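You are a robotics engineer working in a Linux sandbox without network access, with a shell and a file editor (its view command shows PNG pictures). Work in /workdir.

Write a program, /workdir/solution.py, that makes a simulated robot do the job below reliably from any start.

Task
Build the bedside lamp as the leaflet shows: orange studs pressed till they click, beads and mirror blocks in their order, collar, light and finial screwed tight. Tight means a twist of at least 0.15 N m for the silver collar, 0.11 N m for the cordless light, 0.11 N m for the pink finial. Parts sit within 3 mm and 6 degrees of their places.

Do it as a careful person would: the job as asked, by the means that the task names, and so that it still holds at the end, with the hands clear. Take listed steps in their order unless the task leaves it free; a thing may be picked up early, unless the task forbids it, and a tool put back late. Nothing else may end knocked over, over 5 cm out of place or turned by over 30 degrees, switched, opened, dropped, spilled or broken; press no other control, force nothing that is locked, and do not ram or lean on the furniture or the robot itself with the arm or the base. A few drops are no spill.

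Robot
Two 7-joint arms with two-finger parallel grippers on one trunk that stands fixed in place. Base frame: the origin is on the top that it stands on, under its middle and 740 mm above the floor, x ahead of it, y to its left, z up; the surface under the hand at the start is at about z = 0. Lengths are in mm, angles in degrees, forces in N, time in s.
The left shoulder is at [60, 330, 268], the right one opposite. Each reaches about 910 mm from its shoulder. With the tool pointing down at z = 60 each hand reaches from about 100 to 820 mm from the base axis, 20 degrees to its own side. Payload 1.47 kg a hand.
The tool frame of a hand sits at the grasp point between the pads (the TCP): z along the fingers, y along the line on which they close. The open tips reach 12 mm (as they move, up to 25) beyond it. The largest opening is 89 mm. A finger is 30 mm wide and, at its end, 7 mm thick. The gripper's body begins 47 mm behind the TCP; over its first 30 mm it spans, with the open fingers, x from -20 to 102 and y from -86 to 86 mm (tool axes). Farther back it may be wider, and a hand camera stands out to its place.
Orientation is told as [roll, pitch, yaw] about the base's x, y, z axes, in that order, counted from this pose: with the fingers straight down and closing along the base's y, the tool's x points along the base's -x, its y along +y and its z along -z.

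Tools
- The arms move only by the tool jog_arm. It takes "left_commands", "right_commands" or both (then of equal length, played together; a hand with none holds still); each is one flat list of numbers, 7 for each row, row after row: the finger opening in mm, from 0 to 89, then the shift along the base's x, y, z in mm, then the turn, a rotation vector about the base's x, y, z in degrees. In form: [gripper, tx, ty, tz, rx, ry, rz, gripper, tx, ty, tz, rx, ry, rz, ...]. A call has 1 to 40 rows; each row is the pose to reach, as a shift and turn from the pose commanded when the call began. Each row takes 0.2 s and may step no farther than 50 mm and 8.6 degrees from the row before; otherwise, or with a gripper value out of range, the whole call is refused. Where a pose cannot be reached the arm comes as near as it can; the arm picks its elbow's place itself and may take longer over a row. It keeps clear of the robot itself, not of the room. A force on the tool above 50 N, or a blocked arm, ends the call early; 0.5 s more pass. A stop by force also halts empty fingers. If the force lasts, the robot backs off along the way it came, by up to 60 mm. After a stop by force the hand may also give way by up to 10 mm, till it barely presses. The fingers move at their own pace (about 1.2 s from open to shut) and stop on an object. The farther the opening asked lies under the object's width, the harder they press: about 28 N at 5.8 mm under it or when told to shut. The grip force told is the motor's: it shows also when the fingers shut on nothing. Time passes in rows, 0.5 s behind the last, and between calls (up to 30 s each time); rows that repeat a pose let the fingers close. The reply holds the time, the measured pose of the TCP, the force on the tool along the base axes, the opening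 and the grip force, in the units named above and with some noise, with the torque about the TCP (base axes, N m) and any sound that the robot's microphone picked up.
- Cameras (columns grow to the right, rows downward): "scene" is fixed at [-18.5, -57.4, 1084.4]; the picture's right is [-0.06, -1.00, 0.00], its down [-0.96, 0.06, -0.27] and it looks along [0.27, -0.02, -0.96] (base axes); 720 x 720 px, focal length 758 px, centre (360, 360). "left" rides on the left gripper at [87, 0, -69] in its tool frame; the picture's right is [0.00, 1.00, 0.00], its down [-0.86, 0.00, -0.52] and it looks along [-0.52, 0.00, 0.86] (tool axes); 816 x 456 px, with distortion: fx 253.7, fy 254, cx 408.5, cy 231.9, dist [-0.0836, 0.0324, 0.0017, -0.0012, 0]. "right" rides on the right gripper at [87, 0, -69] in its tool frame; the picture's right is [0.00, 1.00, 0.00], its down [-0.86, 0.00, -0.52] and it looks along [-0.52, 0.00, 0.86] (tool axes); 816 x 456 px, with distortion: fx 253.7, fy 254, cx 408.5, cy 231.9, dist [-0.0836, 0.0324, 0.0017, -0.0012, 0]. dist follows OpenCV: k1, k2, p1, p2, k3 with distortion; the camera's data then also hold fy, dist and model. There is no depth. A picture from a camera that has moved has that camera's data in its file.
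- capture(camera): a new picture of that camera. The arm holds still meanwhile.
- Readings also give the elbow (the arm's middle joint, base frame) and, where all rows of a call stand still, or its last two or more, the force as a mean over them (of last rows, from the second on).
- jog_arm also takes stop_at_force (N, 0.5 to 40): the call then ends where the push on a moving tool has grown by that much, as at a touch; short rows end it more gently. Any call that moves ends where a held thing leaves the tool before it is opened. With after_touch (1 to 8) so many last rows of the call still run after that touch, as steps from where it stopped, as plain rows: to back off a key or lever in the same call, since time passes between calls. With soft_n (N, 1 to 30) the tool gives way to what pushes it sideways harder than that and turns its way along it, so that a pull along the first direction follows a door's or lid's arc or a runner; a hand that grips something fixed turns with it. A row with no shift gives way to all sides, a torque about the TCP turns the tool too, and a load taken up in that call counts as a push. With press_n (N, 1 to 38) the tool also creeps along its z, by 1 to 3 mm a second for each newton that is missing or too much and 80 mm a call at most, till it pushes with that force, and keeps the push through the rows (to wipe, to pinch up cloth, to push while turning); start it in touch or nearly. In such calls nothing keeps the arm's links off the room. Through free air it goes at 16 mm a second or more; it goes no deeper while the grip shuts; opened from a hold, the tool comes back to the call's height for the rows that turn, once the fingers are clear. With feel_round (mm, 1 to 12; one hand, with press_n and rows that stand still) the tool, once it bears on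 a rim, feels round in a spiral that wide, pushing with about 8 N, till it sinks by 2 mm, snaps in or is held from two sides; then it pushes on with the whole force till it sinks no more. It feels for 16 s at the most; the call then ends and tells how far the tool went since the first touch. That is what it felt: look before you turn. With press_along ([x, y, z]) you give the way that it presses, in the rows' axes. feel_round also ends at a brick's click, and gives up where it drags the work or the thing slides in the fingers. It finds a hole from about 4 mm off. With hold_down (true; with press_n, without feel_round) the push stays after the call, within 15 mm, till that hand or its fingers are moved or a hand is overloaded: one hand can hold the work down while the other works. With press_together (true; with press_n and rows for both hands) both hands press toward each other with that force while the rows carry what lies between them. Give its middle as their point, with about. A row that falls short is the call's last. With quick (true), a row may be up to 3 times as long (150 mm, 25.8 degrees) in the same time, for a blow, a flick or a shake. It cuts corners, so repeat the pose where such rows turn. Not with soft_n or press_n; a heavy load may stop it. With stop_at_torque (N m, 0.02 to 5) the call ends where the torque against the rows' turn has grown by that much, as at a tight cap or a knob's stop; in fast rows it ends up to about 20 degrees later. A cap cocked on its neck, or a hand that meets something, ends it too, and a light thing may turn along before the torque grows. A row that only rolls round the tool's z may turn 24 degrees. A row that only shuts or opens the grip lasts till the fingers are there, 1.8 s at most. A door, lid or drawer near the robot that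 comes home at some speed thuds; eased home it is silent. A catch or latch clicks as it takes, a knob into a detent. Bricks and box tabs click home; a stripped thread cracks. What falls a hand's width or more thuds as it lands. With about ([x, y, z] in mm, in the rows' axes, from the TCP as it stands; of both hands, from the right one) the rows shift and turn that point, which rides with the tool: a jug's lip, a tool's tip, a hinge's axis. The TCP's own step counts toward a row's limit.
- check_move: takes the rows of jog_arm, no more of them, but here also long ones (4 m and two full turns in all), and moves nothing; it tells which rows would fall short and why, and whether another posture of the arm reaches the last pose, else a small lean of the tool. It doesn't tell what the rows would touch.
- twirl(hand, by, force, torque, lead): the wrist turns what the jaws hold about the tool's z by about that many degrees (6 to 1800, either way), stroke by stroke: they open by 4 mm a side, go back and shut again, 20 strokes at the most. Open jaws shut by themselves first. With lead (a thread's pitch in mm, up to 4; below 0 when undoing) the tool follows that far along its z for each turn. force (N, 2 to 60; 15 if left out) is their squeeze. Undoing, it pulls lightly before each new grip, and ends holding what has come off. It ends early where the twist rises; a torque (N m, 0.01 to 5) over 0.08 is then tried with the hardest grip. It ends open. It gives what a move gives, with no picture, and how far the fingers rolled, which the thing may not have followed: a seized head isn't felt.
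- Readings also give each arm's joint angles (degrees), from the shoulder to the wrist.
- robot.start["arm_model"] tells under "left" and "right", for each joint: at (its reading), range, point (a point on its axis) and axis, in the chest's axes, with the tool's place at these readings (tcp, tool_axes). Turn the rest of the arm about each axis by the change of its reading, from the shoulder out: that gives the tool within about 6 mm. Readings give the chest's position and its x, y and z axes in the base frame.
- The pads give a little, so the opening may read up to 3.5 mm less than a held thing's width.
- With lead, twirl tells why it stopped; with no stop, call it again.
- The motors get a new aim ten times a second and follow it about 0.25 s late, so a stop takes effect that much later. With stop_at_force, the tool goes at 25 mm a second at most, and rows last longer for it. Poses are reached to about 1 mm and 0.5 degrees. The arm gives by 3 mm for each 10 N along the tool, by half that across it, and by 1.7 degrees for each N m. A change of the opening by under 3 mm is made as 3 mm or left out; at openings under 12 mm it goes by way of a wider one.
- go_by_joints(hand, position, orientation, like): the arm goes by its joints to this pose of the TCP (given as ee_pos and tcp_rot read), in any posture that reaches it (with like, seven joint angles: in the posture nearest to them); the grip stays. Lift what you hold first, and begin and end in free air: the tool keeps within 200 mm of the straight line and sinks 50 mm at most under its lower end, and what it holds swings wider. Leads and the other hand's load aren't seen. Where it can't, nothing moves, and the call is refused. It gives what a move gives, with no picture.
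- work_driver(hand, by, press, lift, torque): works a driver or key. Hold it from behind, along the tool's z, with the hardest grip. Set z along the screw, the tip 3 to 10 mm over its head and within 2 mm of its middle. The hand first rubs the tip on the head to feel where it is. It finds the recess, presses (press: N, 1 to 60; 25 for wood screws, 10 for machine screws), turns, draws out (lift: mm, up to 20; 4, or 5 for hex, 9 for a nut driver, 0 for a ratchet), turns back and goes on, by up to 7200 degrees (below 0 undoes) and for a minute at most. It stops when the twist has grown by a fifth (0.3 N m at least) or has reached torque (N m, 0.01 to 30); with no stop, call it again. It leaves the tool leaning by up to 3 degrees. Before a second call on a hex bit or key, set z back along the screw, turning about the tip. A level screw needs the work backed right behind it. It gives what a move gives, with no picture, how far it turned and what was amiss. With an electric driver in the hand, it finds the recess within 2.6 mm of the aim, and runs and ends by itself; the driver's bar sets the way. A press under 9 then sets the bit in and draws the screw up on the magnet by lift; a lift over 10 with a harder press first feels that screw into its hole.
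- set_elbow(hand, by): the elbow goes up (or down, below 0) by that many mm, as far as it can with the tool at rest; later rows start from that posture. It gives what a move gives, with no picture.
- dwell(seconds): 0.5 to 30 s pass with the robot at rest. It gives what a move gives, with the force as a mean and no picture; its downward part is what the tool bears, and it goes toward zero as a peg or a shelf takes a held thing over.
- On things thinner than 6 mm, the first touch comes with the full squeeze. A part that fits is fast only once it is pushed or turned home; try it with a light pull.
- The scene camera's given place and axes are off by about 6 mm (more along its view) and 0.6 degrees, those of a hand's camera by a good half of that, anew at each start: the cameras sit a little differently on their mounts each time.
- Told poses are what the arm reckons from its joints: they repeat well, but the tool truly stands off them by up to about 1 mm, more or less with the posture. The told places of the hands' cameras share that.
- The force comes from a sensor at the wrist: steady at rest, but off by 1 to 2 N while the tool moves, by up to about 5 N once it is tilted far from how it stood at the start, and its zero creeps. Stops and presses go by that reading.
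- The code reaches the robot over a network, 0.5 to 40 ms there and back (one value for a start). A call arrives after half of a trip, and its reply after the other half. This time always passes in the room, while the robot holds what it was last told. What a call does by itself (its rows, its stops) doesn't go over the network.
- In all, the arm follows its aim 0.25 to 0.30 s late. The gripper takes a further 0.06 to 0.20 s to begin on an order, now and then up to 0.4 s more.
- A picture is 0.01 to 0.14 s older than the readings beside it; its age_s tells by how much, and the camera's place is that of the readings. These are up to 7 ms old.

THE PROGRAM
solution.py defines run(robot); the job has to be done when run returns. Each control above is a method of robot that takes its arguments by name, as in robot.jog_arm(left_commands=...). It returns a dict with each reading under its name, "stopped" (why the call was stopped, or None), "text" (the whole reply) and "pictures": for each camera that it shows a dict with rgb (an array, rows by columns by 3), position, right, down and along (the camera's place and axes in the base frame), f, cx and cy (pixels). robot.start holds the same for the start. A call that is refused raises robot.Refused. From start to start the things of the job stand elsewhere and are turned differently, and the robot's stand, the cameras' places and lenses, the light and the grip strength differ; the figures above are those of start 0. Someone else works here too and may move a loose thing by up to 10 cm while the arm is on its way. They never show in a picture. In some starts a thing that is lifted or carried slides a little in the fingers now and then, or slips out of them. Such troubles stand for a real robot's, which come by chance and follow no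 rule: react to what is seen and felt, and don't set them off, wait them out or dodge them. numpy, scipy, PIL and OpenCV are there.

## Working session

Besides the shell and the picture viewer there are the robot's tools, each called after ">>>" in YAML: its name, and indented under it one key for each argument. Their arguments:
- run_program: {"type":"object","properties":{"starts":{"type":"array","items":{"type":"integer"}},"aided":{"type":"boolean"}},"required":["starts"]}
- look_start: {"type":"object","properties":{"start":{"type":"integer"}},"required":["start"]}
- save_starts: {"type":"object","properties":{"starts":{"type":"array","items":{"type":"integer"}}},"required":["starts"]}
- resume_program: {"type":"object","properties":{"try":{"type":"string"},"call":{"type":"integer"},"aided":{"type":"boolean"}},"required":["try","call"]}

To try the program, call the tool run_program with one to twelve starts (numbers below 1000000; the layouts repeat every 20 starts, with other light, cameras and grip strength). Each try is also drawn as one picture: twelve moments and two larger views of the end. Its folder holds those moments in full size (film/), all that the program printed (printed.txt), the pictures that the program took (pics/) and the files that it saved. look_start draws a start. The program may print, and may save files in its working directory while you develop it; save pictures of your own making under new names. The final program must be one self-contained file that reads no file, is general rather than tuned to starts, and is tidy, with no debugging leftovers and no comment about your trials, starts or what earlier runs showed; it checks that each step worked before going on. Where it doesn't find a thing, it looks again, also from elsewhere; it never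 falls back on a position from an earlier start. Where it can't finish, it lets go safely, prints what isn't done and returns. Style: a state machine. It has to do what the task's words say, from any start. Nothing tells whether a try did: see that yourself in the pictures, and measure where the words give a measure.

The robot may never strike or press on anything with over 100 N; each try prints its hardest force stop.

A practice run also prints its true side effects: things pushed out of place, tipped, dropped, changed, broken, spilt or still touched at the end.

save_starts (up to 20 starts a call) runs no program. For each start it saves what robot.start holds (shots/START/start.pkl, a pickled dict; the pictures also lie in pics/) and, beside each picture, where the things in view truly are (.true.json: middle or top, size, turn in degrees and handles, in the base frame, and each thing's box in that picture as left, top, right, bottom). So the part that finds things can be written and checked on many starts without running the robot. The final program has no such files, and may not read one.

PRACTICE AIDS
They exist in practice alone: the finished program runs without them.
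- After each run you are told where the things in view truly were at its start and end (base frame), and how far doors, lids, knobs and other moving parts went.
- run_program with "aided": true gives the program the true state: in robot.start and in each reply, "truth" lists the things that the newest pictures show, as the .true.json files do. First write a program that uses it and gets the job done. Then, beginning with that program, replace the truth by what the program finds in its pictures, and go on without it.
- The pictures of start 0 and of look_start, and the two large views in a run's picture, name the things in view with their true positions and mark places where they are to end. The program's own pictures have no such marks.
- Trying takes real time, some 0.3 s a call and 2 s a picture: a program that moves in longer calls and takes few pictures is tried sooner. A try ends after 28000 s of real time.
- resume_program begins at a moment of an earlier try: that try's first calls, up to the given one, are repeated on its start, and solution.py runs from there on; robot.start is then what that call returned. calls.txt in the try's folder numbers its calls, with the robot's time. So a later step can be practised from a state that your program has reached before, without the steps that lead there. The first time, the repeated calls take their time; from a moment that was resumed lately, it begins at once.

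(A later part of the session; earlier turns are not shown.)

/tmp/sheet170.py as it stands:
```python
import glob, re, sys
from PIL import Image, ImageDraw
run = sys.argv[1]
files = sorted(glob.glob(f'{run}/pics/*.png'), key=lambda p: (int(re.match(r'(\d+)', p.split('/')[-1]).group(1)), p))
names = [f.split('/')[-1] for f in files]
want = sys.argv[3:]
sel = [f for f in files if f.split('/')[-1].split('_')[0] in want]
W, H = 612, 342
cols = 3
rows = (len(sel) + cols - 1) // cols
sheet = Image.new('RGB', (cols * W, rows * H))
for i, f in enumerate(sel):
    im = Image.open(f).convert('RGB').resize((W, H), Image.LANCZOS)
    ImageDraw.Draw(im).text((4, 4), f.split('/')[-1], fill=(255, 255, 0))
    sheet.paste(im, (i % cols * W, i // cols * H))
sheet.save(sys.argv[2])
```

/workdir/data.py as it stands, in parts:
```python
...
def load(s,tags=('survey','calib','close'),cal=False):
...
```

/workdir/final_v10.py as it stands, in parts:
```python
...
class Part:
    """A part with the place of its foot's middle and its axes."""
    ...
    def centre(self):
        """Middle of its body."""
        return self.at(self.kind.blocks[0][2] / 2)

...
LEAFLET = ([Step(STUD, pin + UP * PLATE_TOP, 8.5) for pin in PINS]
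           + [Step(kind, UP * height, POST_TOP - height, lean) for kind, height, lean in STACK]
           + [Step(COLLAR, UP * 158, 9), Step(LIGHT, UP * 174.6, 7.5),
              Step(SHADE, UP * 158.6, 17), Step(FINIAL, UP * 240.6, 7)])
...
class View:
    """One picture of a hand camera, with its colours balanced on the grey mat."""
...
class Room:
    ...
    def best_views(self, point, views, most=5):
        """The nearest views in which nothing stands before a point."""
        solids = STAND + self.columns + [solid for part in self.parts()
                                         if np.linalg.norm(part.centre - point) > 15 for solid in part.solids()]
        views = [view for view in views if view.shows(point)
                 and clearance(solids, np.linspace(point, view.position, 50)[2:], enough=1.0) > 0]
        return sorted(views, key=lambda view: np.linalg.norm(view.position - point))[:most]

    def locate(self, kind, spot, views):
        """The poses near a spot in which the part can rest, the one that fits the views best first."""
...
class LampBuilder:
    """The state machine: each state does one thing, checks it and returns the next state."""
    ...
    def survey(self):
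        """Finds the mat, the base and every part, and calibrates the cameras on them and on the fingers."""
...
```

```bash
cd /workdir && sed -n 330,388p solution.py && sed -n 477,966p solution.py
```

```text
@dataclass(eq=False)
class Kind:
    """Shape and look of a part; heights count from its foot along its axis."""
    name: str
    colour: str
    blocks: tuple            # (radius, from, to) of the solids that wrap it
    edges: np.ndarray
    period: int = 0          # turn about its axis after which it looks the same; 0 if round
    tilts: tuple = ()        # tilts at which it can come to rest, other than upright
    wobble: float = 5.0      # tilt from which it still falls back on its foot
    grip: float = 0.0        # height that goes between the pads
    depth: float = 0.0       # how far the finger tips reach beyond that
    width: float = 0.0       # the opening that it is held with
    twist: float = 0.0       # N m to which it is screwed, somewhat over the least that is asked
    pitch: float = 1.25      # of its thread
    travel: float = 0.0      # from where the thread catches to the seat

    def __post_init__(self):
        self.radius, self.height = self.blocks[0][0], self.blocks[-1][2]
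        self.square, self.large = self.period in (90, 360), self.radius > 30


def bead(colour, look):
    profile = ((4, 0), (12.5, 0), (16.5, 2.5), (16.5, 10.5), (12.5, 13), (4, 13))
    edges = turned_edges(profile, sharp=90, tint=TINTS.get(look, PLAIN))
    return Kind(colour + " bead", look, ((16.5, 0, 13),), edges,
                tilts=(28, 90), wobble=40, grip=6.5, depth=4.5, width=31.5)


FINGERS = Kind("fingers", "black", ((0, 0, 0),), finger_edges())
MAT_TOP = 10.0
PLATE_TOP, POST_TOP, POST_RADIUS = 22.0, 167.0, 4.0
PINS = np.array([[36.0, 36, 0], [-36, 36, 0], [-36, -36, 0], [36, -36, 0]])
STUD = Kind("orange stud", "orange", ((9, 0, 18),),
            turned_edges(((2.7, 0), (8.6, 0), (8.6, 12.8), (3.8, 18), (0, 18)), sharp=80, tint=TINTS["orange"]),
            tilts=(90, 180), wobble=28, grip=8, depth=4.5, width=17.3)
BLACK_BEAD, PINK_BEAD, BLUE_BEAD = bead("black", "dark"), bead("pink", "pink"), bead("blue", "blue")
BLOCK = Kind("mirror block", "pale", ((14, 0, 28),),
             turned_edges(((4.3, 0.7), (13.8, 0.7), (13.8, 27.3), (4.3, 27.3)), 4),
             period=90, tilts=(25, 90), wobble=25, grip=20, depth=17.5, width=27.9)
FRAMED_BLOCK = Kind(BLOCK.name, "pale", BLOCK.blocks, np.vstack([BLOCK.edges, mirror_edges(14, 11.8)]), period=90)
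COLLAR = Kind("silver collar", "pale", ((14.5, 0, 16), (4, 16, 24)), np.vstack(
    [turned_edges(((4, 0), (14.4, 0), (14.4, 15.5), (0, 15.5))), turned_edges(((3.2, 19), (3.2, 24), (0, 24)), 12)]),
    tilts=(28, 90, 146), wobble=36, grip=8, depth=5, width=27.5, twist=0.21, travel=3.7)
LIGHT = Kind("cordless light", "pale", ((21, 0, 54), (3, 54, 73)), np.vstack(
    [turned_edges(((4, 0), (21, 0), (21, 12))), turned_edges(((21, 12), (21, 53), (0, 53))),
     turned_edges(((2.5, 57), (2.5, 72), (0, 72)), 12)]),
    tilts=(90,), grip=40, depth=10, width=39.5, twist=0.16, travel=3.7)
SHADE = Kind("lamp shade", "white", ((62.5, 0, 74), (12.5, 74, 82)), np.vstack(
    [turned_edges(((62.4, 0), (62.4, 74), (0, 74)), 48), turned_edges(((12.5, 82), (3, 82)), 24),
     spoke_edges(18, 58, 72.3, 3.7)]), period=120, grip=79.5, depth=4.5, width=24.0)
FINIAL = Kind("pink finial", "pink", ((12, 0, 22),),
              turned_edges(((3, 0), (12, 0), (12, 15.5), (4, 22), (0, 22)), sharp=80, tint=TINTS["pink"]),
              tilts=(90, 180), wobble=30, grip=9.5, depth=5, width=23.0, twist=0.16, pitch=1.0, travel=5.9)


@dataclass(eq=False)
class Mount:
    """How a camera sits on its hand: as told, and the error (shift and turn in its own axes) of that."""

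    def __init__(self, picture, position, frame):
        axes = Rotation.from_matrix(np.array([picture[key] for key in ("right", "down", "along")]).T).as_matrix()
        self.place, self.axes = (picture["position"] - position) @ frame, frame.T @ axes
        self.error = np.zeros(6)


def sample(image, pixels):
    """The image's values at these places."""
    if not pixels.size:
        return np.zeros((*pixels.shape[:-1], 3))
    flat = np.clip(pixels.reshape(-1, 2), -9, 9999).astype(np.float32)
    rows = np.pad(flat, ((0, -len(flat) % 512), (0, 0))).reshape(-1, 512, 2)
    values = cv2.remap(image, rows, None, cv2.INTER_LINEAR)
    return values.reshape(rows.shape[0] * 512, -1)[:len(flat)].reshape(*pixels.shape[:-1], -1)


class View:
    """One picture of a hand camera, with its colours balanced on the grey mat."""

    def __init__(self, picture, mount, fingers, opening):
        self.mount, self.fingers = mount, fingers
        self.focal = np.array([picture["f"], picture.get("fy", picture["f"])])
        self.middle = np.array([picture["cx"], picture["cy"]])
        self.distortion = picture.get("dist", np.zeros(5))
        self.settle()
        self.rgb = np.ascontiguousarray(picture["rgb"], np.uint8)
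        self.free = np.zeros(self.rgb.shape[:2], np.uint8)
        self.free[5:-5, 5:-5] = 1
        for points in hand_outlines(opening):
            self.cover(placed(points, fingers.foot, fingers.frame))
        pixels = self.project(lattice(np.arange(200, 460, 8), np.arange(-330, 330, 8), [MAT_TOP]))
        mat = sample(self.rgb, pixels)[sample(self.free, pixels)[:, 0] > 0]
        grey = mat[np.ptp(mat, axis=1) < 0.4 * mat.max(1)]
        self.grey = np.float32(np.median(grey, axis=0) if len(grey) > 30 else np.median(self.rgb)) + 1
        red, green, blue = cv2.split(cv2.GaussianBlur(self.rgb / self.grey, (0, 0), 0.6))
        light = red + green + blue + 0.4
        self.features = cv2.merge([np.log(light + 1.1), 1.3 * (red - blue) / light, (red + blue - 2 * green) / light])

    def settle(self):
        """Takes over the latest calibration."""
        mount, hand = self.mount, self.fingers
        self.position = hand.foot + hand.frame @ (mount.place + mount.axes @ mount.error[:3])
        self.axes = hand.frame @ mount.axes @ turn(mount.error[3:])

    def shrunk(self, by):
        """The same view in coarser pixels, where only large outlines count."""
        small = copy(self)
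        small.focal, small.middle = self.focal / by, (self.middle + 0.5) / by - 0.5
        small.free, small.features = (cv2.resize(image, None, fx=1 / by, fy=1 / by, interpolation=cv2.INTER_AREA)
                                      for image in (self.free, self.features))
        return small

    def project(self, points):
        local = (points - self.position) @ self.axes
        depth = np.maximum(local[..., 2], np.hypot(local[..., 0], local[..., 1]) / 2.2 + 1e-6)
        x, y = local[..., 0] / depth, local[..., 1] / depth
        k1, k2, p1, p2, k3 = self.distortion
        r = x * x + y * y
        gain = 1 + r * (k1 + r * (k2 + r * k3))
        bent = [x * gain + 2 * p1 * x * y + p2 * (r + 2 * x * x), y * gain + 2 * p2 * x * y + p1 * (r + 2 * y * y)]
        return np.stack(bent, -1) * self.focal + self.middle

    def cover(self, points):
        """Leaves out what lies behind these points."""
        hull = cv2.convexHull(self.project(points).astype(np.int32))
        cv2.fillConvexPoly(self.free, hull, 0)
        cv2.polylines(self.free, [hull], True, 0, 5)

    def shows(self, points):
        return sample(self.free, self.project(points))[..., 0] > 0

    def contrast(self, pixels, normals, signs):
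        """How strongly the picture changes across these places; with signs, in that way only."""
        step = sample(self.features, pixels - normals * 0.8) - sample(self.features, pixels + normals * 0.8)
        return np.where(signs.any(-1), np.maximum((step * signs).sum(-1), 0), np.sqrt((step * step).sum(-1)))

    def outline(self, part):
        """The part's edges that show: points, pixels, outward normals, signs and weights in pixels."""
        edges = part.kind.edges
        sight = (self.position - part.foot) @ part.frame - edges[:, 0]
        one, other = (sight * edges[:, 2]).sum(1) > 0, (sight * edges[:, 3]).sum(1) > 0
        shown = (one != other) | (one & (edges[:, 4, 0] > 0))
        shown[shown] = self.shows(placed(edges[shown, 0], part.foot, part.frame)) | (part.kind is FINGERS)
        edges, rim = edges[shown], (one != other)[shown]
        points, along, outward = np.moveaxis(edges[:, :3] + edges[:, 3:4] * [[0], [0], [1]], 1, 0) @ part.frame.T
        points = points + part.foot
        pixels, ahead, beside = self.project(np.stack([points, points + along, points + outward]))
        normals = unit((ahead - pixels)[:, ::-1] * [1, -1])
        normals[rim & (((beside - pixels) * normals).sum(1) < 0)] *= -1
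        signs = edges[:, 5] * (rim | (edges[:, 2] == edges[:, 3]).all(1))[:, None]
        return points, pixels, normals, signs, np.linalg.norm(ahead - pixels, axis=1) * edges[:, 4, 1]


def firmness(contrast):
    """From 0 for the mat's grain to 1 for a sure edge."""
    return contrast ** 2 / (contrast ** 2 + 0.1 ** 2)


def match_edges(part, view, reach):
    """For each edge point of a part, the best edge of the picture within reach pixels.

    Gives the points, how their pixel moves across the edge for each mm, the miss in pixels,
    the edge's firmness and the length that the point stands for.
    """
    points, pixels, normals, signs, lengths = view.outline(part)
    if not len(points):
        return points, points, lengths, lengths, lengths
    offsets = np.arange(-reach - 0.5, reach + 0.6, 0.5)
    across = view.contrast(pixels[:, None] + normals[:, None] * offsets[:, None], normals[:, None], signs[:, None])
    before, here, after = across[:, :-2], across[:, 1:-1], across[:, 2:]
    peaks = (here >= before) & (here > after)
    merit = peaks * np.sqrt(here) * firmness(here) * np.exp(-0.8 * (offsets[1:-1] / reach) ** 2)
    best = np.arange(len(points)), merit.argmax(1)
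    bend = np.minimum(before[best] + after[best] - 2 * here[best], -1e-6)
    miss = offsets[best[1] + 1] + np.clip(0.25 * (before[best] - after[best]) / bend, -0.25, 0.25)
    slopes = ((view.project(points[:, None] + np.eye(3)) - pixels[:, None]) * normals[:, None]).sum(-1)
    return points, slopes, miss, firmness(here[best]) * peaks[best], lengths


def rate(part, views):
    """Scores a pose by the share of its outline that lies on edges, and by how much edge it explains."""
    found, whole = 0.0, 1e-6
    for view in views:
        _, _, miss, firm, lengths = match_edges(part, view, 2)
        found += lengths @ (firm * np.exp(-miss ** 2 / 1.5))
        whole += lengths.sum()
    part.score, part.evidence = found / whole, found - 0.25 * whole
    return part


def adjust(sightings, reaches, mounts=()):
    """Moves parts, and with mounts also the cameras, till outlines and pictures agree.

    Each sighting is a part, its views, and the rows (shift in mm, turn in degrees) of the ways
    in which it may move, each as long as a likely error.
    """
    starts = np.cumsum([6 * len(mounts)] + [len(ways) for _, _, ways in sightings])
    mount_ways = np.array([5, 5, 5, 0.5, 0.5, 0.5])
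    for reach in reaches:
        rows, misses, weights = [], [], []
        for (part, views, ways), start in zip(sightings, starts):
            for view in views:
                points, slopes, miss, firm, lengths = match_edges(part, view, reach)
                row = np.zeros((len(points), starts[-1]))
                swing = np.radians(np.cross(points - part.centre, slopes))
                row[:, start:start + len(ways)] = np.c_[slopes, swing] @ ways.T
                if view.mount in mounts:
                    swing = np.radians(np.cross(points - view.position, slopes))
                    first = 6 * mounts.index(view.mount)
                    row[:, first:first + 6] = -np.c_[slopes @ view.axes, swing @ view.axes] * mount_ways
                rows.append(row)
                misses.append(miss)
                weights.append(firm * lengths)
        rows, misses, weights = np.vstack(rows), np.concatenate(misses), np.concatenate(weights)
        step = np.zeros(starts[-1])
        for scale in (reach, reach / 2, reach / 3):
            weighted = rows.T * (weights / (1 + ((misses - rows @ step) / scale) ** 2) ** 2)
            step = np.linalg.solve(weighted @ rows + 3 * np.eye(len(step)), weighted @ misses)
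        for i, mount in enumerate(mounts):
            mount.error += step[6 * i:6 * i + 6] * mount_ways
        for (part, views, ways), start in zip(sightings, starts):
            change = step[start:start + len(ways)] @ ways
            centre, spin = part.centre, turn(change[3:])
            part.foot, part.frame = centre + change[:3] + spin @ (part.foot - centre), spin @ part.frame
            for view in views if mounts else ():
                view.settle()


FIXED = np.zeros((0, 6))
SLIDING = np.diag([3.0, 3, 0, 0, 0, 3])[[0, 1, 5]]
SWIVELLING = np.diag([1.0, 1, 0, 0, 0, 3])[[0, 1, 5]]
SETTLING = np.diag([3.0, 3, 1, 0, 0, 3])[[0, 1, 2, 5]]
TUMBLING = np.diag([3.0, 3, 3, 6, 6, 6])


def slide(part, views, span):
    """Shifts a part over the table, by up to span, to where its outline meets the most edges."""
    steps = np.linspace(-span, span, 2 * int(np.ceil(span / 2)) + 1)
    shifts = lattice(steps, steps, [0])
    found, whole = np.zeros(len(shifts)), 1e-6
    for view in views:
        points, pixels, normals, signs, lengths = view.outline(part)
        if len(points):
            moves = view.project(points + np.eye(3)[:, None]) - pixels
            found += firmness(view.contrast(pixels + np.tensordot(shifts, moves, 1), normals, signs)) @ lengths
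            whole += lengths.sum()
    part.foot, part.evidence = part.foot + shifts[found.argmax()], found.max() - 0.25 * whole
    return part


def ranked(parts):
    return sorted(parts, key=lambda part: -part.evidence)


def likeness(colours, name):
    """From 0 to 1: how well these colours, balanced on the mat, go with a colour's name."""
    red, green, blue = np.moveaxis(colours + 0.03, -1, 0)
    warmth, redness, light = (red - blue) / (red + blue), (red - green) / (red + green), (red + green + blue) / 3
    plain = (0.2 - np.abs(warmth)) / 0.06
    measure = {"orange": (warmth - 0.45) / 0.2,
               "pink": np.minimum(redness - 0.25, 0.55 - warmth) / 0.1,
               "blue": (-0.15 - warmth) / 0.2,
               "dark": (0.75 - light) / 0.45,
               "pale": np.minimum(plain, (light - 0.6) / 0.2),
               "white": np.minimum(plain, (light - 1.2) / 0.3)}[name]
    return np.clip(measure, 0, 1)


def seen_from_above(views, points, measure):
    """Mean over the views of what measure makes of the colours at a grid of points; steep views count more."""
    total, weights = 0.0, 1e-9
    for view in views:
        pixels = view.project(points)
        weight = sample(view.free, pixels)[..., 0] * unit(view.position - points)[..., 2] ** 3
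        total, weights = total + weight * measure(sample(view.rgb, pixels) / view.grey, weight > 0), weights + weight
    return np.float32(total / (weights + 0.05))


def standing_out(colours, shown, on_mat):
    """From 0 to 1: how much each colour of a grid differs from the ground round it."""
    shades = np.log(colours + 0.2)
    for ground in (on_mat, ~on_mat):
        shades[ground] -= np.median(shades[ground & shown], axis=0) if (ground & shown).any() else 0
    shades[~shown] = 0
    shades -= (cv2.medianBlur(np.clip(shades * 100 + 128, 0, 255).astype(np.uint8), 41) - 128.0) / 100
    return np.clip((np.abs(shades).max(-1) + np.abs(shades[..., 0] - shades[..., 2])) / 0.3 - 0.25, 0, 1)


def edginess(colours, shown):
    """From 0 to 1: how surely each place of a grid lies on an edge."""
    slopes = np.hypot(*np.gradient(np.log(colours + 0.2), axis=(0, 1)))
    return firmness(slopes.max(-1)) * cv2.erode(np.uint8(shown), np.ones((3, 3)))


def rim_fit(edges, radius, square):
    """How well a circle or a square of this radius, in cells, meets the edges round each place of a grid."""
    steps = np.arange(-int(radius * 1.5) - 3, int(radius * 1.5) + 4)
    grid, fits = lattice(steps, steps, [0]).reshape(len(steps), -1, 3), []
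    for angle in range(0, 90 if square else 1, 5):
        off = np.linalg.norm(grid @ turn(UP * angle), np.inf if square else 2, axis=-1) - radius
        rim, around = np.exp(-(off / 0.8) ** 2), np.exp(-(off / 3) ** 2)
        fits.append(cv2.filter2D(edges, -1, rim / rim.sum() - 0.8 * around / around.sum()))
    return np.max(fits, 0)


# ----------------------------------------------------------------------------- the room

LEAST_SCORE, SURE_SCORE = 0.25, 0.36
CELL = 3.0           # of the grid on which the table is searched


def resting(kind, spot, floor, tilt=0.0, angle=0.0):
    """A part on a floor with its middle over a spot, turned or tipped towards some angle."""
    axis = UP * np.cos(np.radians(tilt)) + heading(angle) * np.sin(np.radians(tilt))
    part = Part(kind, np.zeros(3), upright_frame(axis, angle))
    part.foot = (spot - part.centre) * [1, 1, 0] + UP * (floor - part.bottom)
    return part


class Room:
    """What has been seen so far: the mat, the lamp as far as it is built, and the loose parts."""

    def __init__(self):
        self.mat = Solid.box((120, -600, -10), (470, 600, MAT_TOP))
        self.columns = []
        self.base = None
        self.loose = []
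        self.built = []          # in the axes of the base, so that they move with it
        self.begin_step()

    def begin_step(self):
        self.unchecked = False   # the step's part may be on the lamp, but that is not confirmed
        self.clicks = 0          # heard of the step's stud, less the pops with which it came off again
        self.last_seen = None    # where something went missing
        self.phantoms = []       # what seemed a part from afar and was none from close by
        self.may_lean = True     # the hand has not yet failed at the step's lean

    @property
    def step(self):
        return LEAFLET[len(self.built)]

    @property
    def place(self):
        """The step's part as it is to end."""
        return self.on_base(self.step.part)

    @property
    def lean(self):
        """Of the hand that fits the step's part."""
        return self.step.lean * self.may_lean

    @property
    def lies_on_block(self):
        """Whether the step's part is to rest on a mirror block."""
        return bool(self.built) and self.built[-1].kind is BLOCK

    @property
    def rail(self):
        """How far ahead the mat ends, at the rail before the leaflet."""
        return self.mat.centre[0] + self.mat.half[0]

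    @property
    def lamp(self):
        """The shape by which the lamp is found now."""
        return LAMPS[len(self.stack())]

    def on_base(self, part):
        return part.moved(self.base.foot, self.base.frame)

    def stack(self):
        """All that is or may be on the base, in its axes."""
        return self.built + ([self.step.part] if self.unchecked else [])

    def floor(self, point):
        """Height of what lies under a point: the table, the mat or the base's plate."""
        below = point * [1, 1, 0]
        height = MAT_TOP * (self.mat.distance(below) < 0)
        if self.base:
            height = height + PLATE_TOP * (self.base.solids()[0].distance(below + UP * (MAT_TOP + 5)) < 0)
        return height

    def top(self):
        """Height that a hand and its load have to pass over."""
        lamp = MAT_TOP + max([POST_TOP] + [part.at(part.kind.height)[2] for part in self.stack()])
        return max([lamp] + [part.points()[:, 2].max() for part in self.loose if part.kind is SHADE])

    def furniture(self):
        rail, lean = self.rail, turn([0, 36, 0])
        leaflet = Solid(np.array([rail + 14, self.mat.centre[1], 0]) + lean @ [20, 0, 165],
                        np.array([20, 250, 175]), lean)
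        return [Solid.box((-400, -900, -100), (900, 900, 0)), self.mat, leaflet,
                Solid.box((rail, -700, 0), (rail + 12, 700, 26)), Solid.box((rail + 215, -900, 0), (1200, 900, 1500))]

    def parts(self):
        return self.loose + ([self.base, *map(self.on_base, self.stack())] if self.base else [])

    def solids(self, without=None):
        parts = [part for part in self.parts() if not part.is_same(without)]
        return self.furniture() + [solid for part in parts for solid in part.solids()]

    def measure_mat(self, views):
        """Finds the mat's edges, where its grey meets the wood."""
        def span(xs, ys, axis):
            points = lattice(xs, ys, [MAT_TOP]).reshape(len(xs), -1, 3)
            woody = seen_from_above(views, points, lambda colours, _: colours[..., 0] > 1.3 * colours[..., 2] + 0.02)
            steps, wood = (xs, ys)[axis], np.median(woody, axis=1 - axis) > 0.5
            middle = len(steps) // 2
            if not (wood[:middle].any() and wood[middle:].any()):
                raise Setback("the mat's edges do not show")
            return steps[:middle][wood[:middle]].max() - 1, steps[middle:][wood[middle:]].min() + 1

        near, far = span(np.arange(60.0, 600), np.arange(-300.0, 300, 10), 0)
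        right, left = span(np.arange(near + 20, far - 20, 8), np.arange(-680.0, 680), 1)
        self.mat = Solid.box((near, right, -10), (far, left, MAT_TOP))

    def best_views(self, point, views, most=5):
        """The nearest views in which nothing stands before a point."""
        solids = STAND + self.columns + [solid for part in self.parts()
                                         if np.linalg.norm(part.centre - point) > 15 for solid in part.solids()]
        views = [view for view in views if view.shows(point)
                 and clearance(solids, np.linspace(point, view.position, 50)[2:], enough=1.0) > 0]
        return sorted(views, key=lambda view: np.linalg.norm(view.position - point))[:most]

    def locate(self, kind, spot, views):
        """The poses near a spot in which the part can rest, the one that fits the views best first."""
        span = 4.0 if kind.large else 12.0
        floors = set(self.floor(spot + lattice([-1, 1], [-1, 1], [0]) * (kind.radius + 2)))
        poses = []
        for tilt in (0, *kind.tilts):
            angles = np.arange(0, kind.period or 1, 6) if tilt % 180 == 0 else np.arange(0, 360, 20)
            guesses = [slide(resting(kind, spot, floor, tilt, angle), views, span)
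                       for floor, angle in product(floors, angles)]
            for guess in ranked(guesses)[:3]:
                adjust([(guess, views, TUMBLING if tilt % 90 else SETTLING)], (3, 3, 2, 2, 2))
                sunk = min(np.array(list(floors)) - guess.bottom, key=abs)
                rate(guess, views)
                guess.evidence *= 1.0 if tilt == 0 else 0.9 if len(floors) > 1 or tilt > 45 else 0.65
                guess.evidence *= np.exp(-(sunk / 7) ** 2)
                guess.foot = guess.foot + UP * sunk * (tilt % 90 == 0)
                if tilt % 90 == 0 or guess.tilt > 12:
                    poses.append(guess)
        if self.may_have_fallen(kind) and ranked(poses)[0].score < 0.55:
            poses += self.locate_fallen(kind, spot, views)
        return ranked(poses)

    def may_have_fallen(self, kind):
        """Whether this is the shade and the hand may have lost it."""
        return kind is SHADE and self.step.kind is SHADE and self.base is not None

    def locate_fallen(self, kind, spot, views):
        """Poses near a spot in which the shade hangs on the light, leans on something or lies on its side."""
        hangs, guesses, poses = apart(spot, self.base.foot) < 50, [], []
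        coarse, medium = ([view.shrunk(by) for view in views] for by in (6, 2))
        for tilt, angle in product((12, 28, 44, 60) if hangs else (12, 28, 90), range(0, 360, 15)):
            guess = resting(kind, spot, MAT_TOP, tilt, angle)
            guess.foot[2] += self.place.centre[2] - guess.centre[2] - 0.4 * tilt if hangs else 0
            guesses.append(slide(guess, coarse, 24.0))
        guesses = ranked(guesses)[:20]
        for guess in guesses:
            adjust([(guess, coarse, TUMBLING * 3)], (3, 3, 3, 2, 2, 2))
        for guess in ranked(rate(guess, coarse) for guess in guesses)[:8]:
            adjust([(guess, medium, TUMBLING)], (4, 3, 2))
            spun = [Part(kind, guess.foot, guess.frame @ turn(UP * angle)) for angle in range(0, kind.period, 6)]
            poses.append(ranked(rate(part, medium) for part in spun)[0])
            adjust([(poses[-1], views, TUMBLING)], (4, 3, 2, 2))
        return [part for part in poses if rate(part, views).score > LEAST_SCORE + 0.05]

    def locate_fitted(self, views):
        """The step's part if it shows in its place, else None."""
        place = self.place
        guesses = [rate(Part(place.kind, place.at(height), turn(UP * angle) @ place.frame), views)
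                   for angle in range(0, place.kind.period or 1, 5) for height in (0, 2, 4.5, place.kind.travel)]
        part = ranked(guesses)[0]
        adjust([(part, views, SETTLING[2:])], (3, 2, 2, 2))
        high = part.foot[2] - place.foot[2]
        return part if rate(part, views).score > LEAST_SCORE and -4 < high < 4 + place.kind.travel else None

    def locate_covered(self, views):
        """The block that lies under the step's part."""
        block = self.on_base(self.built[-1])
        for view in views:
            view.cover(self.place.points())
        turned = [Part(FRAMED_BLOCK, block.foot, turn(UP * angle) @ block.frame) for angle in range(0, 90, 5)]
        guesses = ranked(rate(guess, views) for guess in turned)[:3]
        for guess in guesses:
            adjust([(guess, views, SWIVELLING)], (3, 2, 2, 2))
        return ranked(rate(guess, views) for guess in guesses)[0]

    def forget_moved(self, views, around):
        """Drops the loose parts near a point that the views do not show where they were."""
        for part in [part for part in self.loose if apart(part.centre, around) < 160]:
            near = self.best_views(part.centre, views)
            if len(near) > 1 and rate(slide(part, near, 2.0), near).score < 0.6 * LEAST_SCORE:
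                self.loose.remove(part)

    def spots(self, kind, views, by_rim=False):
        """Free places where a kind's colour or its rim shows, the likeliest first."""
        def measure(colours, shown):
            like = likeness(colours, kind.colour)
            return like * standing_out(colours, shown, floor > 0) if kind.colour == "pale" else like

        low, high = self.mat.centre - self.mat.half, self.mat.centre + self.mat.half
        xs = np.arange(low[0] - 230, high[0] + 15, CELL)
        points = lattice(xs, np.arange(low[1] - 110, high[1] + 110, CELL), [0]).reshape(len(xs), -1, 3)
        floor, size, height = self.floor(points), kind.radius / CELL, kind.blocks[0][2]
        if by_rim:
            points[..., 2] = MAT_TOP + height - 1
            evidence = rim_fit(seen_from_above(views, points, edginess), size, kind.square)
        else:
            points[..., 2] = floor + min(height * 0.7, kind.radius * 1.4)
            like = seen_from_above(views, points, measure)
            evidence = cv2.GaussianBlur(like, (0, 0), size * 0.5) - 0.6 * cv2.GaussianBlur(like, (0, 0), size * 1.6)
        peaks = (evidence == cv2.dilate(evidence, np.ones((9, 9)))) & (evidence > 0.06)
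        peaks[:2] = peaks[:, :2] = peaks[:, -2:] = False
        return [spot for spot in points[peaks][np.argsort(-evidence[peaks])] if self.is_vacant(spot, 0)]

    def is_vacant(self, spot, radius):
        """Whether a thing of this radius can lie at a spot."""
        taken = STAND[:1] + self.columns + [part.solids()[-1 if part is self.base else 0] for part in self.parts()
                                            if part is self.base or part.foot[2] < 60]
        return spot[0] < self.rail and clearance(taken, np.linspace(spot * [1, 1, 0], spot, 4)) > radius

    def search(self, kinds, views, around=None):
        """Adds to the room as many parts of these kinds as show in the views."""
        wanted, found = list(kinds), []
        for kind in dict.fromkeys(kinds):
            likely = [self.spots(kind, views, kind.large)]
            if self.may_have_fallen(kind):
                likely += [self.spots(kind, views), [self.place.centre]]
            close = ([spot for spot in spots if around is None or apart(spot, around) < 200] for spots in likely)
            for spot in chain(*(spots[:wanted.count(kind) + (2 if kind.large else 12)] for spots in close)):
                near = self.best_views(spot, views)
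                if len(near) > 1:
                    found.append(self.locate(kind, spot, near)[0])
                    found[-1].score -= 0.1 * sum(map(found[-1].is_same, self.phantoms))
        for part in sorted(found, key=lambda part: (part.kind.colour not in TINTS, -part.score)):
            possible = self.may_have_fallen(part.kind) or self.is_vacant(part.centre, 0.4 * part.kind.radius)
            if part.kind in wanted and part.score > LEAST_SCORE and possible:
                wanted.remove(part.kind)
                if part.kind is self.lamp:
                    self.base = part
                else:
                    self.loose.append(part)


# ----------------------------------------------------------------------------- moving an arm
```

>>> save_starts:
  starts: [170]

```text
shots/170: start.pkl, pics/000_scene.true.json, pics/000_right.true.json, pics/000_left.true.json
```

```bash
cd /workdir && sed -n 389,440p solution.py && sed -n 982,1075p solution.py && grep -n "def look" -A16 solution.py | sed -n 1,24p && sed -n 1429,1495p solution.py; ls runs/033_start170/pics | grep png | sort -n | head -30 | tr '\n' ' '
```

```text
class Part:
    """A part with the place of its foot's middle and its axes."""
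    kind: Kind
    foot: np.ndarray
    frame: np.ndarray
    score: float = 0.0
    evidence: float = 0.0

    @property
    def axis(self):
        return self.frame[:, 2]

    @property
    def tilt(self):
        return angle_between(UP, self.axis)

    @property
    def yaw(self):
        return bearing(self.frame[:, 0])

    @property
    def centre(self):
        """Middle of its body."""
        return self.at(self.kind.blocks[0][2] / 2)

    @property
    def bottom(self):
        """Height of its lowest point."""
        return self.points()[:, 2].min() if self.tilt > 1 else self.foot[2]

    def at(self, height):
        return self.foot + self.axis * height

    def is_same(self, other):
        return other is not None and other.kind is self.kind and np.linalg.norm(other.foot - self.foot) < 10

    def moved(self, position, frame):
        """The same part as seen from outside a frame that stands at this pose."""
        return Part(self.kind, frame @ self.foot + position, frame @ self.frame, self.score)

    def seen_from(self, position, frame):
        return self.moved(-position @ frame, frame.T)

    def points(self):
        return placed(self.kind.edges[::3, 0], self.foot, self.frame)

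    def solids(self):
        return [Solid(self.at((low + high) / 2), np.array([r, r, (high - low) / 2]), self.frame, not self.kind.square)
                for r, low, high in self.kind.blocks]


@dataclass(eq=False)
class Arm:
    """One arm with its gripper and camera."""

    def __init__(self, robot, side, room):
        self.robot, self.side, self.room = robot, side, room
        self.sign = 1 if side == "left" else -1
        self.chain = Chain(robot.start["arm_model"][side], np.array(robot.start["chest position"]))
        self.home = self.posture([230, self.sign * 630, 430], 180 + self.sign * 50)
        self.other = None
        self.load = None
        self.opening = FULL_OPEN
        self.way_out, self.entry_height = UP, 0.0
        self.chance, self.variety = np.random.default_rng(0), 0.0
        self.read(robot.start)
        self.idle_force = self.force
        self.mount = Mount(robot.start["pictures"][side], self.position, self.frame)

    def read(self, reply):
        self.position = np.array(reply[self.side + "_ee_pos"], float)
        self.frame = Rotation.from_euler("xyz", reply[self.side + "_tcp_rot"], degrees=True).as_matrix() @ TOOL_DOWN
        self.joints = np.array(reply[self.side + "_joint angles"], float)
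        self.force = np.array(reply[self.side + "_contact_force"], float)
        self.width = reply[self.side + "_grip_width"]
        self.stopped, self.rolled = reply["stopped"], reply.get("fingers rolled", 0.0)
        self.listen(reply)

    def listen(self, reply):
        heard = str(reply.get("heard"))
        self.room.clicks = max(self.room.clicks + heard.count("snap") - heard.count("pop"), 0)

    def call(self, control, **arguments):
        try:
            self.read(getattr(self.robot, control)(**arguments))
        except self.robot.Refused as refusal:
            raise Setback(f"{control} was refused") from refusal
        if self.load and self.width < self.load.kind.width - 5:
            name, self.load, self.room.last_seen = self.load.kind.name, None, self.position
            raise Setback(f"the {name} slipped out of the fingers")

    @property
    def held(self):
        """The load in the base frame."""
        return self.load.moved(self.position, self.frame)

    @property
    def push(self):
        """The force on the tool, less what the sensor reads in free air."""
        return self.force - self.idle_force

    @property
    def give(self):
        """By how much that force has bent the arm."""
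        return self.frame @ (GIVE * (self.push @ self.frame))

    def look(self):
        reply = self.robot.capture(camera=self.side)
        self.listen(reply)
        view = View(reply["pictures"][self.side], self.mount, Part(FINGERS, self.position, self.frame), self.width)
        return view

    # Straight moves

    def rows(self, shift, spin, pace):
        count = int(np.ceil(max(np.linalg.norm(shift) / pace, np.linalg.norm(spin) / 8, 1)))
        shares = np.r_[np.linspace(0, 1, min(count, 39) + 1)[1:], 1][:, None]
        rows = np.c_[np.full(len(shares), self.opening), shares * shift, shares * spin]
        return {self.side + "_commands": rows.ravel().tolist()}

    def nudge(self, shift, spin=(0, 0, 0), pace=4.0, **options):
        """Moves the pose that the motors aim at."""
        self.call("jog_arm", **self.rows(shift, spin, pace), **options)

    def jog(self, position, frame=None, pace=40.0, **options):
        spin = turn_between(self.frame, self.frame if frame is None else frame)
        self.nudge(position - self.position, spin, pace, **options)

    def is_at(self, position, frame, within=3.0):
        return (np.linalg.norm(position - self.position) < within
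                and np.linalg.norm(turn_between(self.frame, frame)) < within)

    def move(self, position, frame=None, pace=40.0, **options):
        """Goes straight to a pose and makes sure that it got there."""
        frame = self.frame if frame is None else frame
        self.jog(position, frame, pace, **options)
        if not self.stopped and not self.is_at(position, frame, 2.0):
            self.jog(position, frame, pace, **options)
        if not self.is_at(position, frame):
            raise Setback(f"the {self.side} hand did not get through")

    def can_move(self, position, frame):
        rows = self.rows(position - self.position, turn_between(self.frame, frame), 40.0)
        return "every row is in reach" in self.robot.check_move(**rows)["text"]

    def stand(self, rows=1, **options):
1036:    def look(self):
1037-        reply = self.robot.capture(camera=self.side)
1038-        self.listen(reply)
1039-        view = View(reply["pictures"][self.side], self.mount, Part(FINGERS, self.position, self.frame), self.width)
1040-        return view
1041-
1042-    # Straight moves
1043-
1044-    def rows(self, shift, spin, pace):
1045-        count = int(np.ceil(max(np.linalg.norm(shift) / pace, np.linalg.norm(spin) / 8, 1)))
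1046-        shares = np.r_[np.linspace(0, 1, min(count, 39) + 1)[1:], 1][:, None]
1047-        rows = np.c_[np.full(len(shares), self.opening), shares * shift, shares * spin]
1048-        return {self.side + "_commands": rows.ravel().tolist()}
1049-
1050-    def nudge(self, shift, spin=(0, 0, 0), pace=4.0, **options):
1051-        """Moves the pose that the motors aim at."""
1052-        self.call("jog_arm", **self.rows(shift, spin, pace), **options)
--
1494:    def look_from(self, approaches):
1495-        approach = self.enter(approaches)
1496-        self.arm.opening = FULL_OPEN
1497-        self.arm.move(approach.position, approach.frame)
1498-        if self.arm.width < FULL_OPEN - 1.5:
1499-            self.arm.set_opening(FULL_OPEN)
class LampBuilder:
    """The state machine: each state does one thing, checks it and returns the next state."""

    def __init__(self, robot):
        self.room = Room()
        self.arms = left, right = [Arm(robot, side, self.room) for side in ("left", "right")]
        left.other, right.other = right, left
        self.room.columns = left.chain.column + right.chain.column
        self.arm = left
        self.part = None         # the part that is being worked on
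        self.spins = 0           # how often a block has been found askew under its bead
        self.begin_step()

    def begin_step(self):
        self.setbacks = self.states = 0
        self.room.begin_step()
        self.home = False        # sound or touch have told that the step's part is home
        self.searched = False    # it did not show in its place and has been looked for round the lamp
        self.thread_left = 0.0   # how far it has yet to be screwed
        self.undoing = False     # it has to come off again, for the block under it stands askew
        self.skew = 0.0          # of the step's block, if that has to come off and go on anew

    @property
    def step(self):
        return self.room.step

    def run(self):
        state = self.survey
        while state:
            self.states += 1
            for arm in self.arms:
                arm.variety = min(self.setbacks, 4)
            try:
                state = state()
            except TROUBLES as setback:
                self.report(setback)
                state = self.recover
            if state and (self.setbacks > MOST_SETBACKS or self.states > MOST_STATES):
                state = self.give_up()

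    def report(self, setback):
        print(f"Step {len(self.room.built) + 1}: {setback}.")
        self.setbacks += 1
        self.room.may_lean = self.setbacks < 7

    def enter(self, approaches):
        """Takes an arm to the start of the first approach that the robot confirms."""
        refused = []
        for approach in approaches:
            if not any(map(approach.is_like, refused)):
                self.arm = approach.arm.other
                self.arm.park()
                self.arm = approach.arm
                if self.arm.reaches(approach):
                    return approach
                refused.append(approach)
                if len(refused) > 8:
                    break
        raise Setback("no arm can get there")

    # Finding things

    def free_arms(self):
        return [arm for arm in self.arms if not arm.load]

    def look_from(self, approaches):
        approach = self.enter(approaches)
000_left.png 000_right.png 000_scene.png 006_left.png 010_left.png 015_left.png 019_left.png 024_left.png 028_left.png 033_left.png 038_left.png 043_left.png 050_right.png 055_right.png 059_right.png 064_right.png 068_right.png 073_right.png 078_right.png 083_right.png 088_right.png 093_right.png 099_right.png 105_right.png 122_right.png 128_right.png 133_right.png 151_right.png 156_right.png 162_right.png 
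```

```bash
cd /workdir && cat > dev/diag170.py <<'EOF'
import sys, json, pickle, glob, importlib.util, types, time
import numpy as np
from PIL import Image
spec = importlib.util.spec_from_file_location('S', sys.argv[1] if len(sys.argv) > 1 else 'final_v10.py')
S = importlib.util.module_from_spec(spec); sys.modules['S'] = S; spec.loader.exec_module(S)
from scipy.spatial.transform import Rotation
np.set_printoptions(precision=1, suppress=True, linewidth=200)
def setup(start, run, survey):
    st = pickle.load(open(f'shots/{start}/start.pkl', 'rb'))
    b = S.LampBuilder(types.SimpleNamespace(start=st))
    arms = {a.side: a for a in b.arms}
    def view(n, opening=88.8):
        f = glob.glob(f'{run}/pics/{n:03d}_*.png')[0]
        side = f.split('_')[-1][:-4]
        pic = json.load(open(f[:-4] + '.json')); pic = {k: (np.array(v) if isinstance(v, list) else v) for k, v in pic.items()}
        pic['rgb'] = np.array(Image.open(f).convert('RGB'))
        m = arms[side].mount
        axes = Rotation.from_matrix(np.array([pic[k] for k in ('right', 'down', 'along')]).T).as_matrix()
        frame = axes @ m.axes.T
        pos = pic['position'] - frame @ m.place
        return S.View(pic, m, S.Part(S.FINGERS, pos, frame), opening)
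    b.overview = lambda: [view(n) for n in survey]
    b.survey()
    return b, view
if __name__ == '__main__':
    b, view = setup(170, 'runs/033_start170', [6, 10, 15, 19, 24, 28, 33, 38, 43, 50, 55, 59, 64, 68, 73, 78, 83, 88])
    room = b.room
    print('base', room.base.foot, room.base.yaw, 'rail', room.rail, [(p.kind.name, p.centre) for p in room.loose])
    room.loose = [p for p in room.loose if p.kind in (S.LIGHT, S.SHADE, S.FINIAL)]
    room.built = [s.part for s in S.LEAFLET[:11]]
    room.base.foot = room.base.foot * [0, 0, 1] + [270.5, 36.8, 0]
    sets = {'near': [729, 734, 740], 'ov1': [773, 777, 781, 785, 789, 793, 797, 801, 805, 811, 816, 820, 824, 828, 832, 836, 840, 844],
            'exam': [744, 749], 'x': [754, 760, 765], 'y': [848, 853], 'z': [859, 863, 869], 'w': [874, 879]}
    for name in ('near', 'ov1'):
        views = [view(n) for n in sets[name]]
        spots = room.spots(S.COLLAR, views)
        print(name, len(spots), np.array(spots[:14]).round().tolist())
        for spot in spots[:13]:
            near = room.best_views(spot, views)
            if len(near) > 1:
                ps = room.locate(S.COLLAR, spot, near)
                print('  ', spot, len(near), [(p.centre.round().tolist(), round(p.tilt), round(p.score, 2), round(p.evidence)) for p in ps[:2]])
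EOF
time python dev/diag170.py; python /tmp/sheet170.py runs/033_start170 /tmp/s170c.png 848 853 859 863 869 874 879 964 969 974 983 990 996 1004 1009
```

```text
base [268.6  36.9  10. ] 70.65788556505481 rail 462.0 [('lamp shade', array([ 320.3, -298. ,   47. ])), ('orange stud', array([ 228.8, -259.6,   19. ])), ('orange stud', array([ 114. , -128.3,    9. ])), ('blue bead', array([85.8, 30.3,  6.5])), ('pink bead', array([  2.1, 209.7,   6.5])), ('orange stud', array([ 270. , -445.6,   19. ])), ('pink finial', array([338.3, 277.3,  21. ])), ('orange stud', array([ 127.8, -165.7,    8.6])), ('black bead', array([ 56.3, 153. ,   6.5])), ('black bead', array([347.8, 142.1,  16.5])), ('mirror block', array([271.8, 299.3,  24. ])), ('mirror block', array([292.7, 203.3,  24. ])), ('cordless light', array([ 357.4, -181.8,   30.9])), ('mirror block', array([ 383.3, -115.4,   24. ])), ('silver collar', array([ 281.5, -397.5,   18. ]))]
near 76 [[397.0, -78.0, 21.0], [442.0, -453.0, 21.0], [271.0, 3.0, 43.0], [130.0, 105.0, 11.0], [169.0, -12.0, 21.0], [292.0, 57.0, 43.0], [-56.0, 345.0, 11.0], [340.0, -378.0, 21.0], [445.0, -315.0, 21.0], [-50.0, -336.0, 11.0], [-20.0, -426.0, 11.0], [184.0, -300.0, 21.0], [295.0, -432.0, 21.0], [19.0, 141.0, 11.0]]
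   [397.  -78.   21.2] 3 [([398.0, -78.0, 24.0], 90, np.float64(0.37), 58), ([398.0, -78.0, 24.0], 90, np.float64(0.36), 53)]
   [271.    3.   43.2] 2 [([284.0, -5.0, 26.0], 144, np.float64(0.39), 45), ([283.0, -2.0, 25.0], 137, np.float64(0.38), 41)]
   [169.  -12.   21.2] 2 [([174.0, -1.0, 21.0], 32, np.float64(0.23), -1), ([177.0, -2.0, 23.0], 32, np.float64(0.23), -2)]
   [292.   57.   43.2] 2 [([281.0, 64.0, 48.0], 25, np.float64(0.28), 4), ([280.0, 59.0, 46.0], 90, np.float64(0.26), 3)]
   [ 184.  -300.    21.2] 2 [([170.0, -314.0, 22.0], 27, np.float64(0.37), 20), ([177.0, -304.0, 26.0], 152, np.float64(0.32), 18)]
ov1 53 [[400.0, -78.0, 21.0], [-32.0, 369.0, 11.0], [253.0, 12.0, 43.0], [364.0, -345.0, 21.0], [346.0, -378.0, 21.0], [292.0, 60.0, 43.0], [148.0, 114.0, 21.0], [436.0, -465.0, 21.0], [250.0, -327.0, 21.0], [-26.0, -450.0, 11.0], [346.0, 9.0, 21.0], [151.0, 165.0, 21.0], [148.0, 27.0, 21.0], [154.0, -216.0, 21.0]]
   [400.  -78.   21.2] 5 [([399.0, -78.0, 24.0], 90, np.float64(0.39), 88), ([399.0, -78.0, 24.0], 90, np.float64(0.38), 88)]
   [253.   12.   43.2] 5 [([247.0, 23.0, 46.0], 90, np.float64(0.26), 5), ([243.0, 25.0, 42.0], 26, np.float64(0.25), 0)]
   [ 364.  -345.    21.2] 2 [([353.0, -336.0, 21.0], 135, np.float64(0.41), 31), ([354.0, -339.0, 24.0], 90, np.float64(0.37), 30)]
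   [ 346.  -378.    21.2] 2 [([355.0, -385.0, 24.0], 90, np.float64(0.29), 9), ([354.0, -385.0, 24.0], 90, np.float64(0.28), 8)]
   [292.   60.   43.2] 5 [([302.0, 62.0, 24.0], 90, np.float64(0.25), 2), ([306.0, 60.0, 26.0], 24, np.float64(0.25), 1)]
   [148.  114.   21.2] 5 [([153.0, 115.0, 7.0], 128, np.float64(0.22), -4), ([154.0, 109.0, 8.0], 131, np.float64(0.21), -5)]
   [ 436.  -465.    21.2] 5 [([444.0, -469.0, 30.0], 143, np.float64(0.16), -23), ([446.0, -459.0, 23.0], 27, np.float64(0.16), -30)]
   [ 250.  -327.    21.2] 3 [([263.0, -339.0, 24.0], 90, np.float64(0.3), 21), ([252.0, -317.0, 24.0], 90, np.float64(0.29), 13)]
   [ -26.  -450.    11.2] 2 [([-24.0, -460.0, 14.0], 27, np.float64(0.03), -21), ([-38.0, -446.0, 13.0], 27, np.float64(0.03), -21)]
   [346.    9.   21.2] 5 [([334.0, 17.0, 31.0], 30, np.float64(0.18), -11), ([333.0, 20.0, 32.0], 149, np.float64(0.19), -22)]
   [151.  165.   21.2] 5 [([155.0, 173.0, 8.0], 133, np.float64(0.18), -13), ([158.0, 159.0, 9.0], 33, np.float64(0.18), -17)]
   [148.   27.   21.2] 5 [([159.0, 39.0, 11.0], 31, np.float64(0.17), -36), ([159.0, 40.0, 12.0], 32, np.float64(0.17), -38)]
real	0m31.295s
user	0m32.037s
sys	0m0.156s
```

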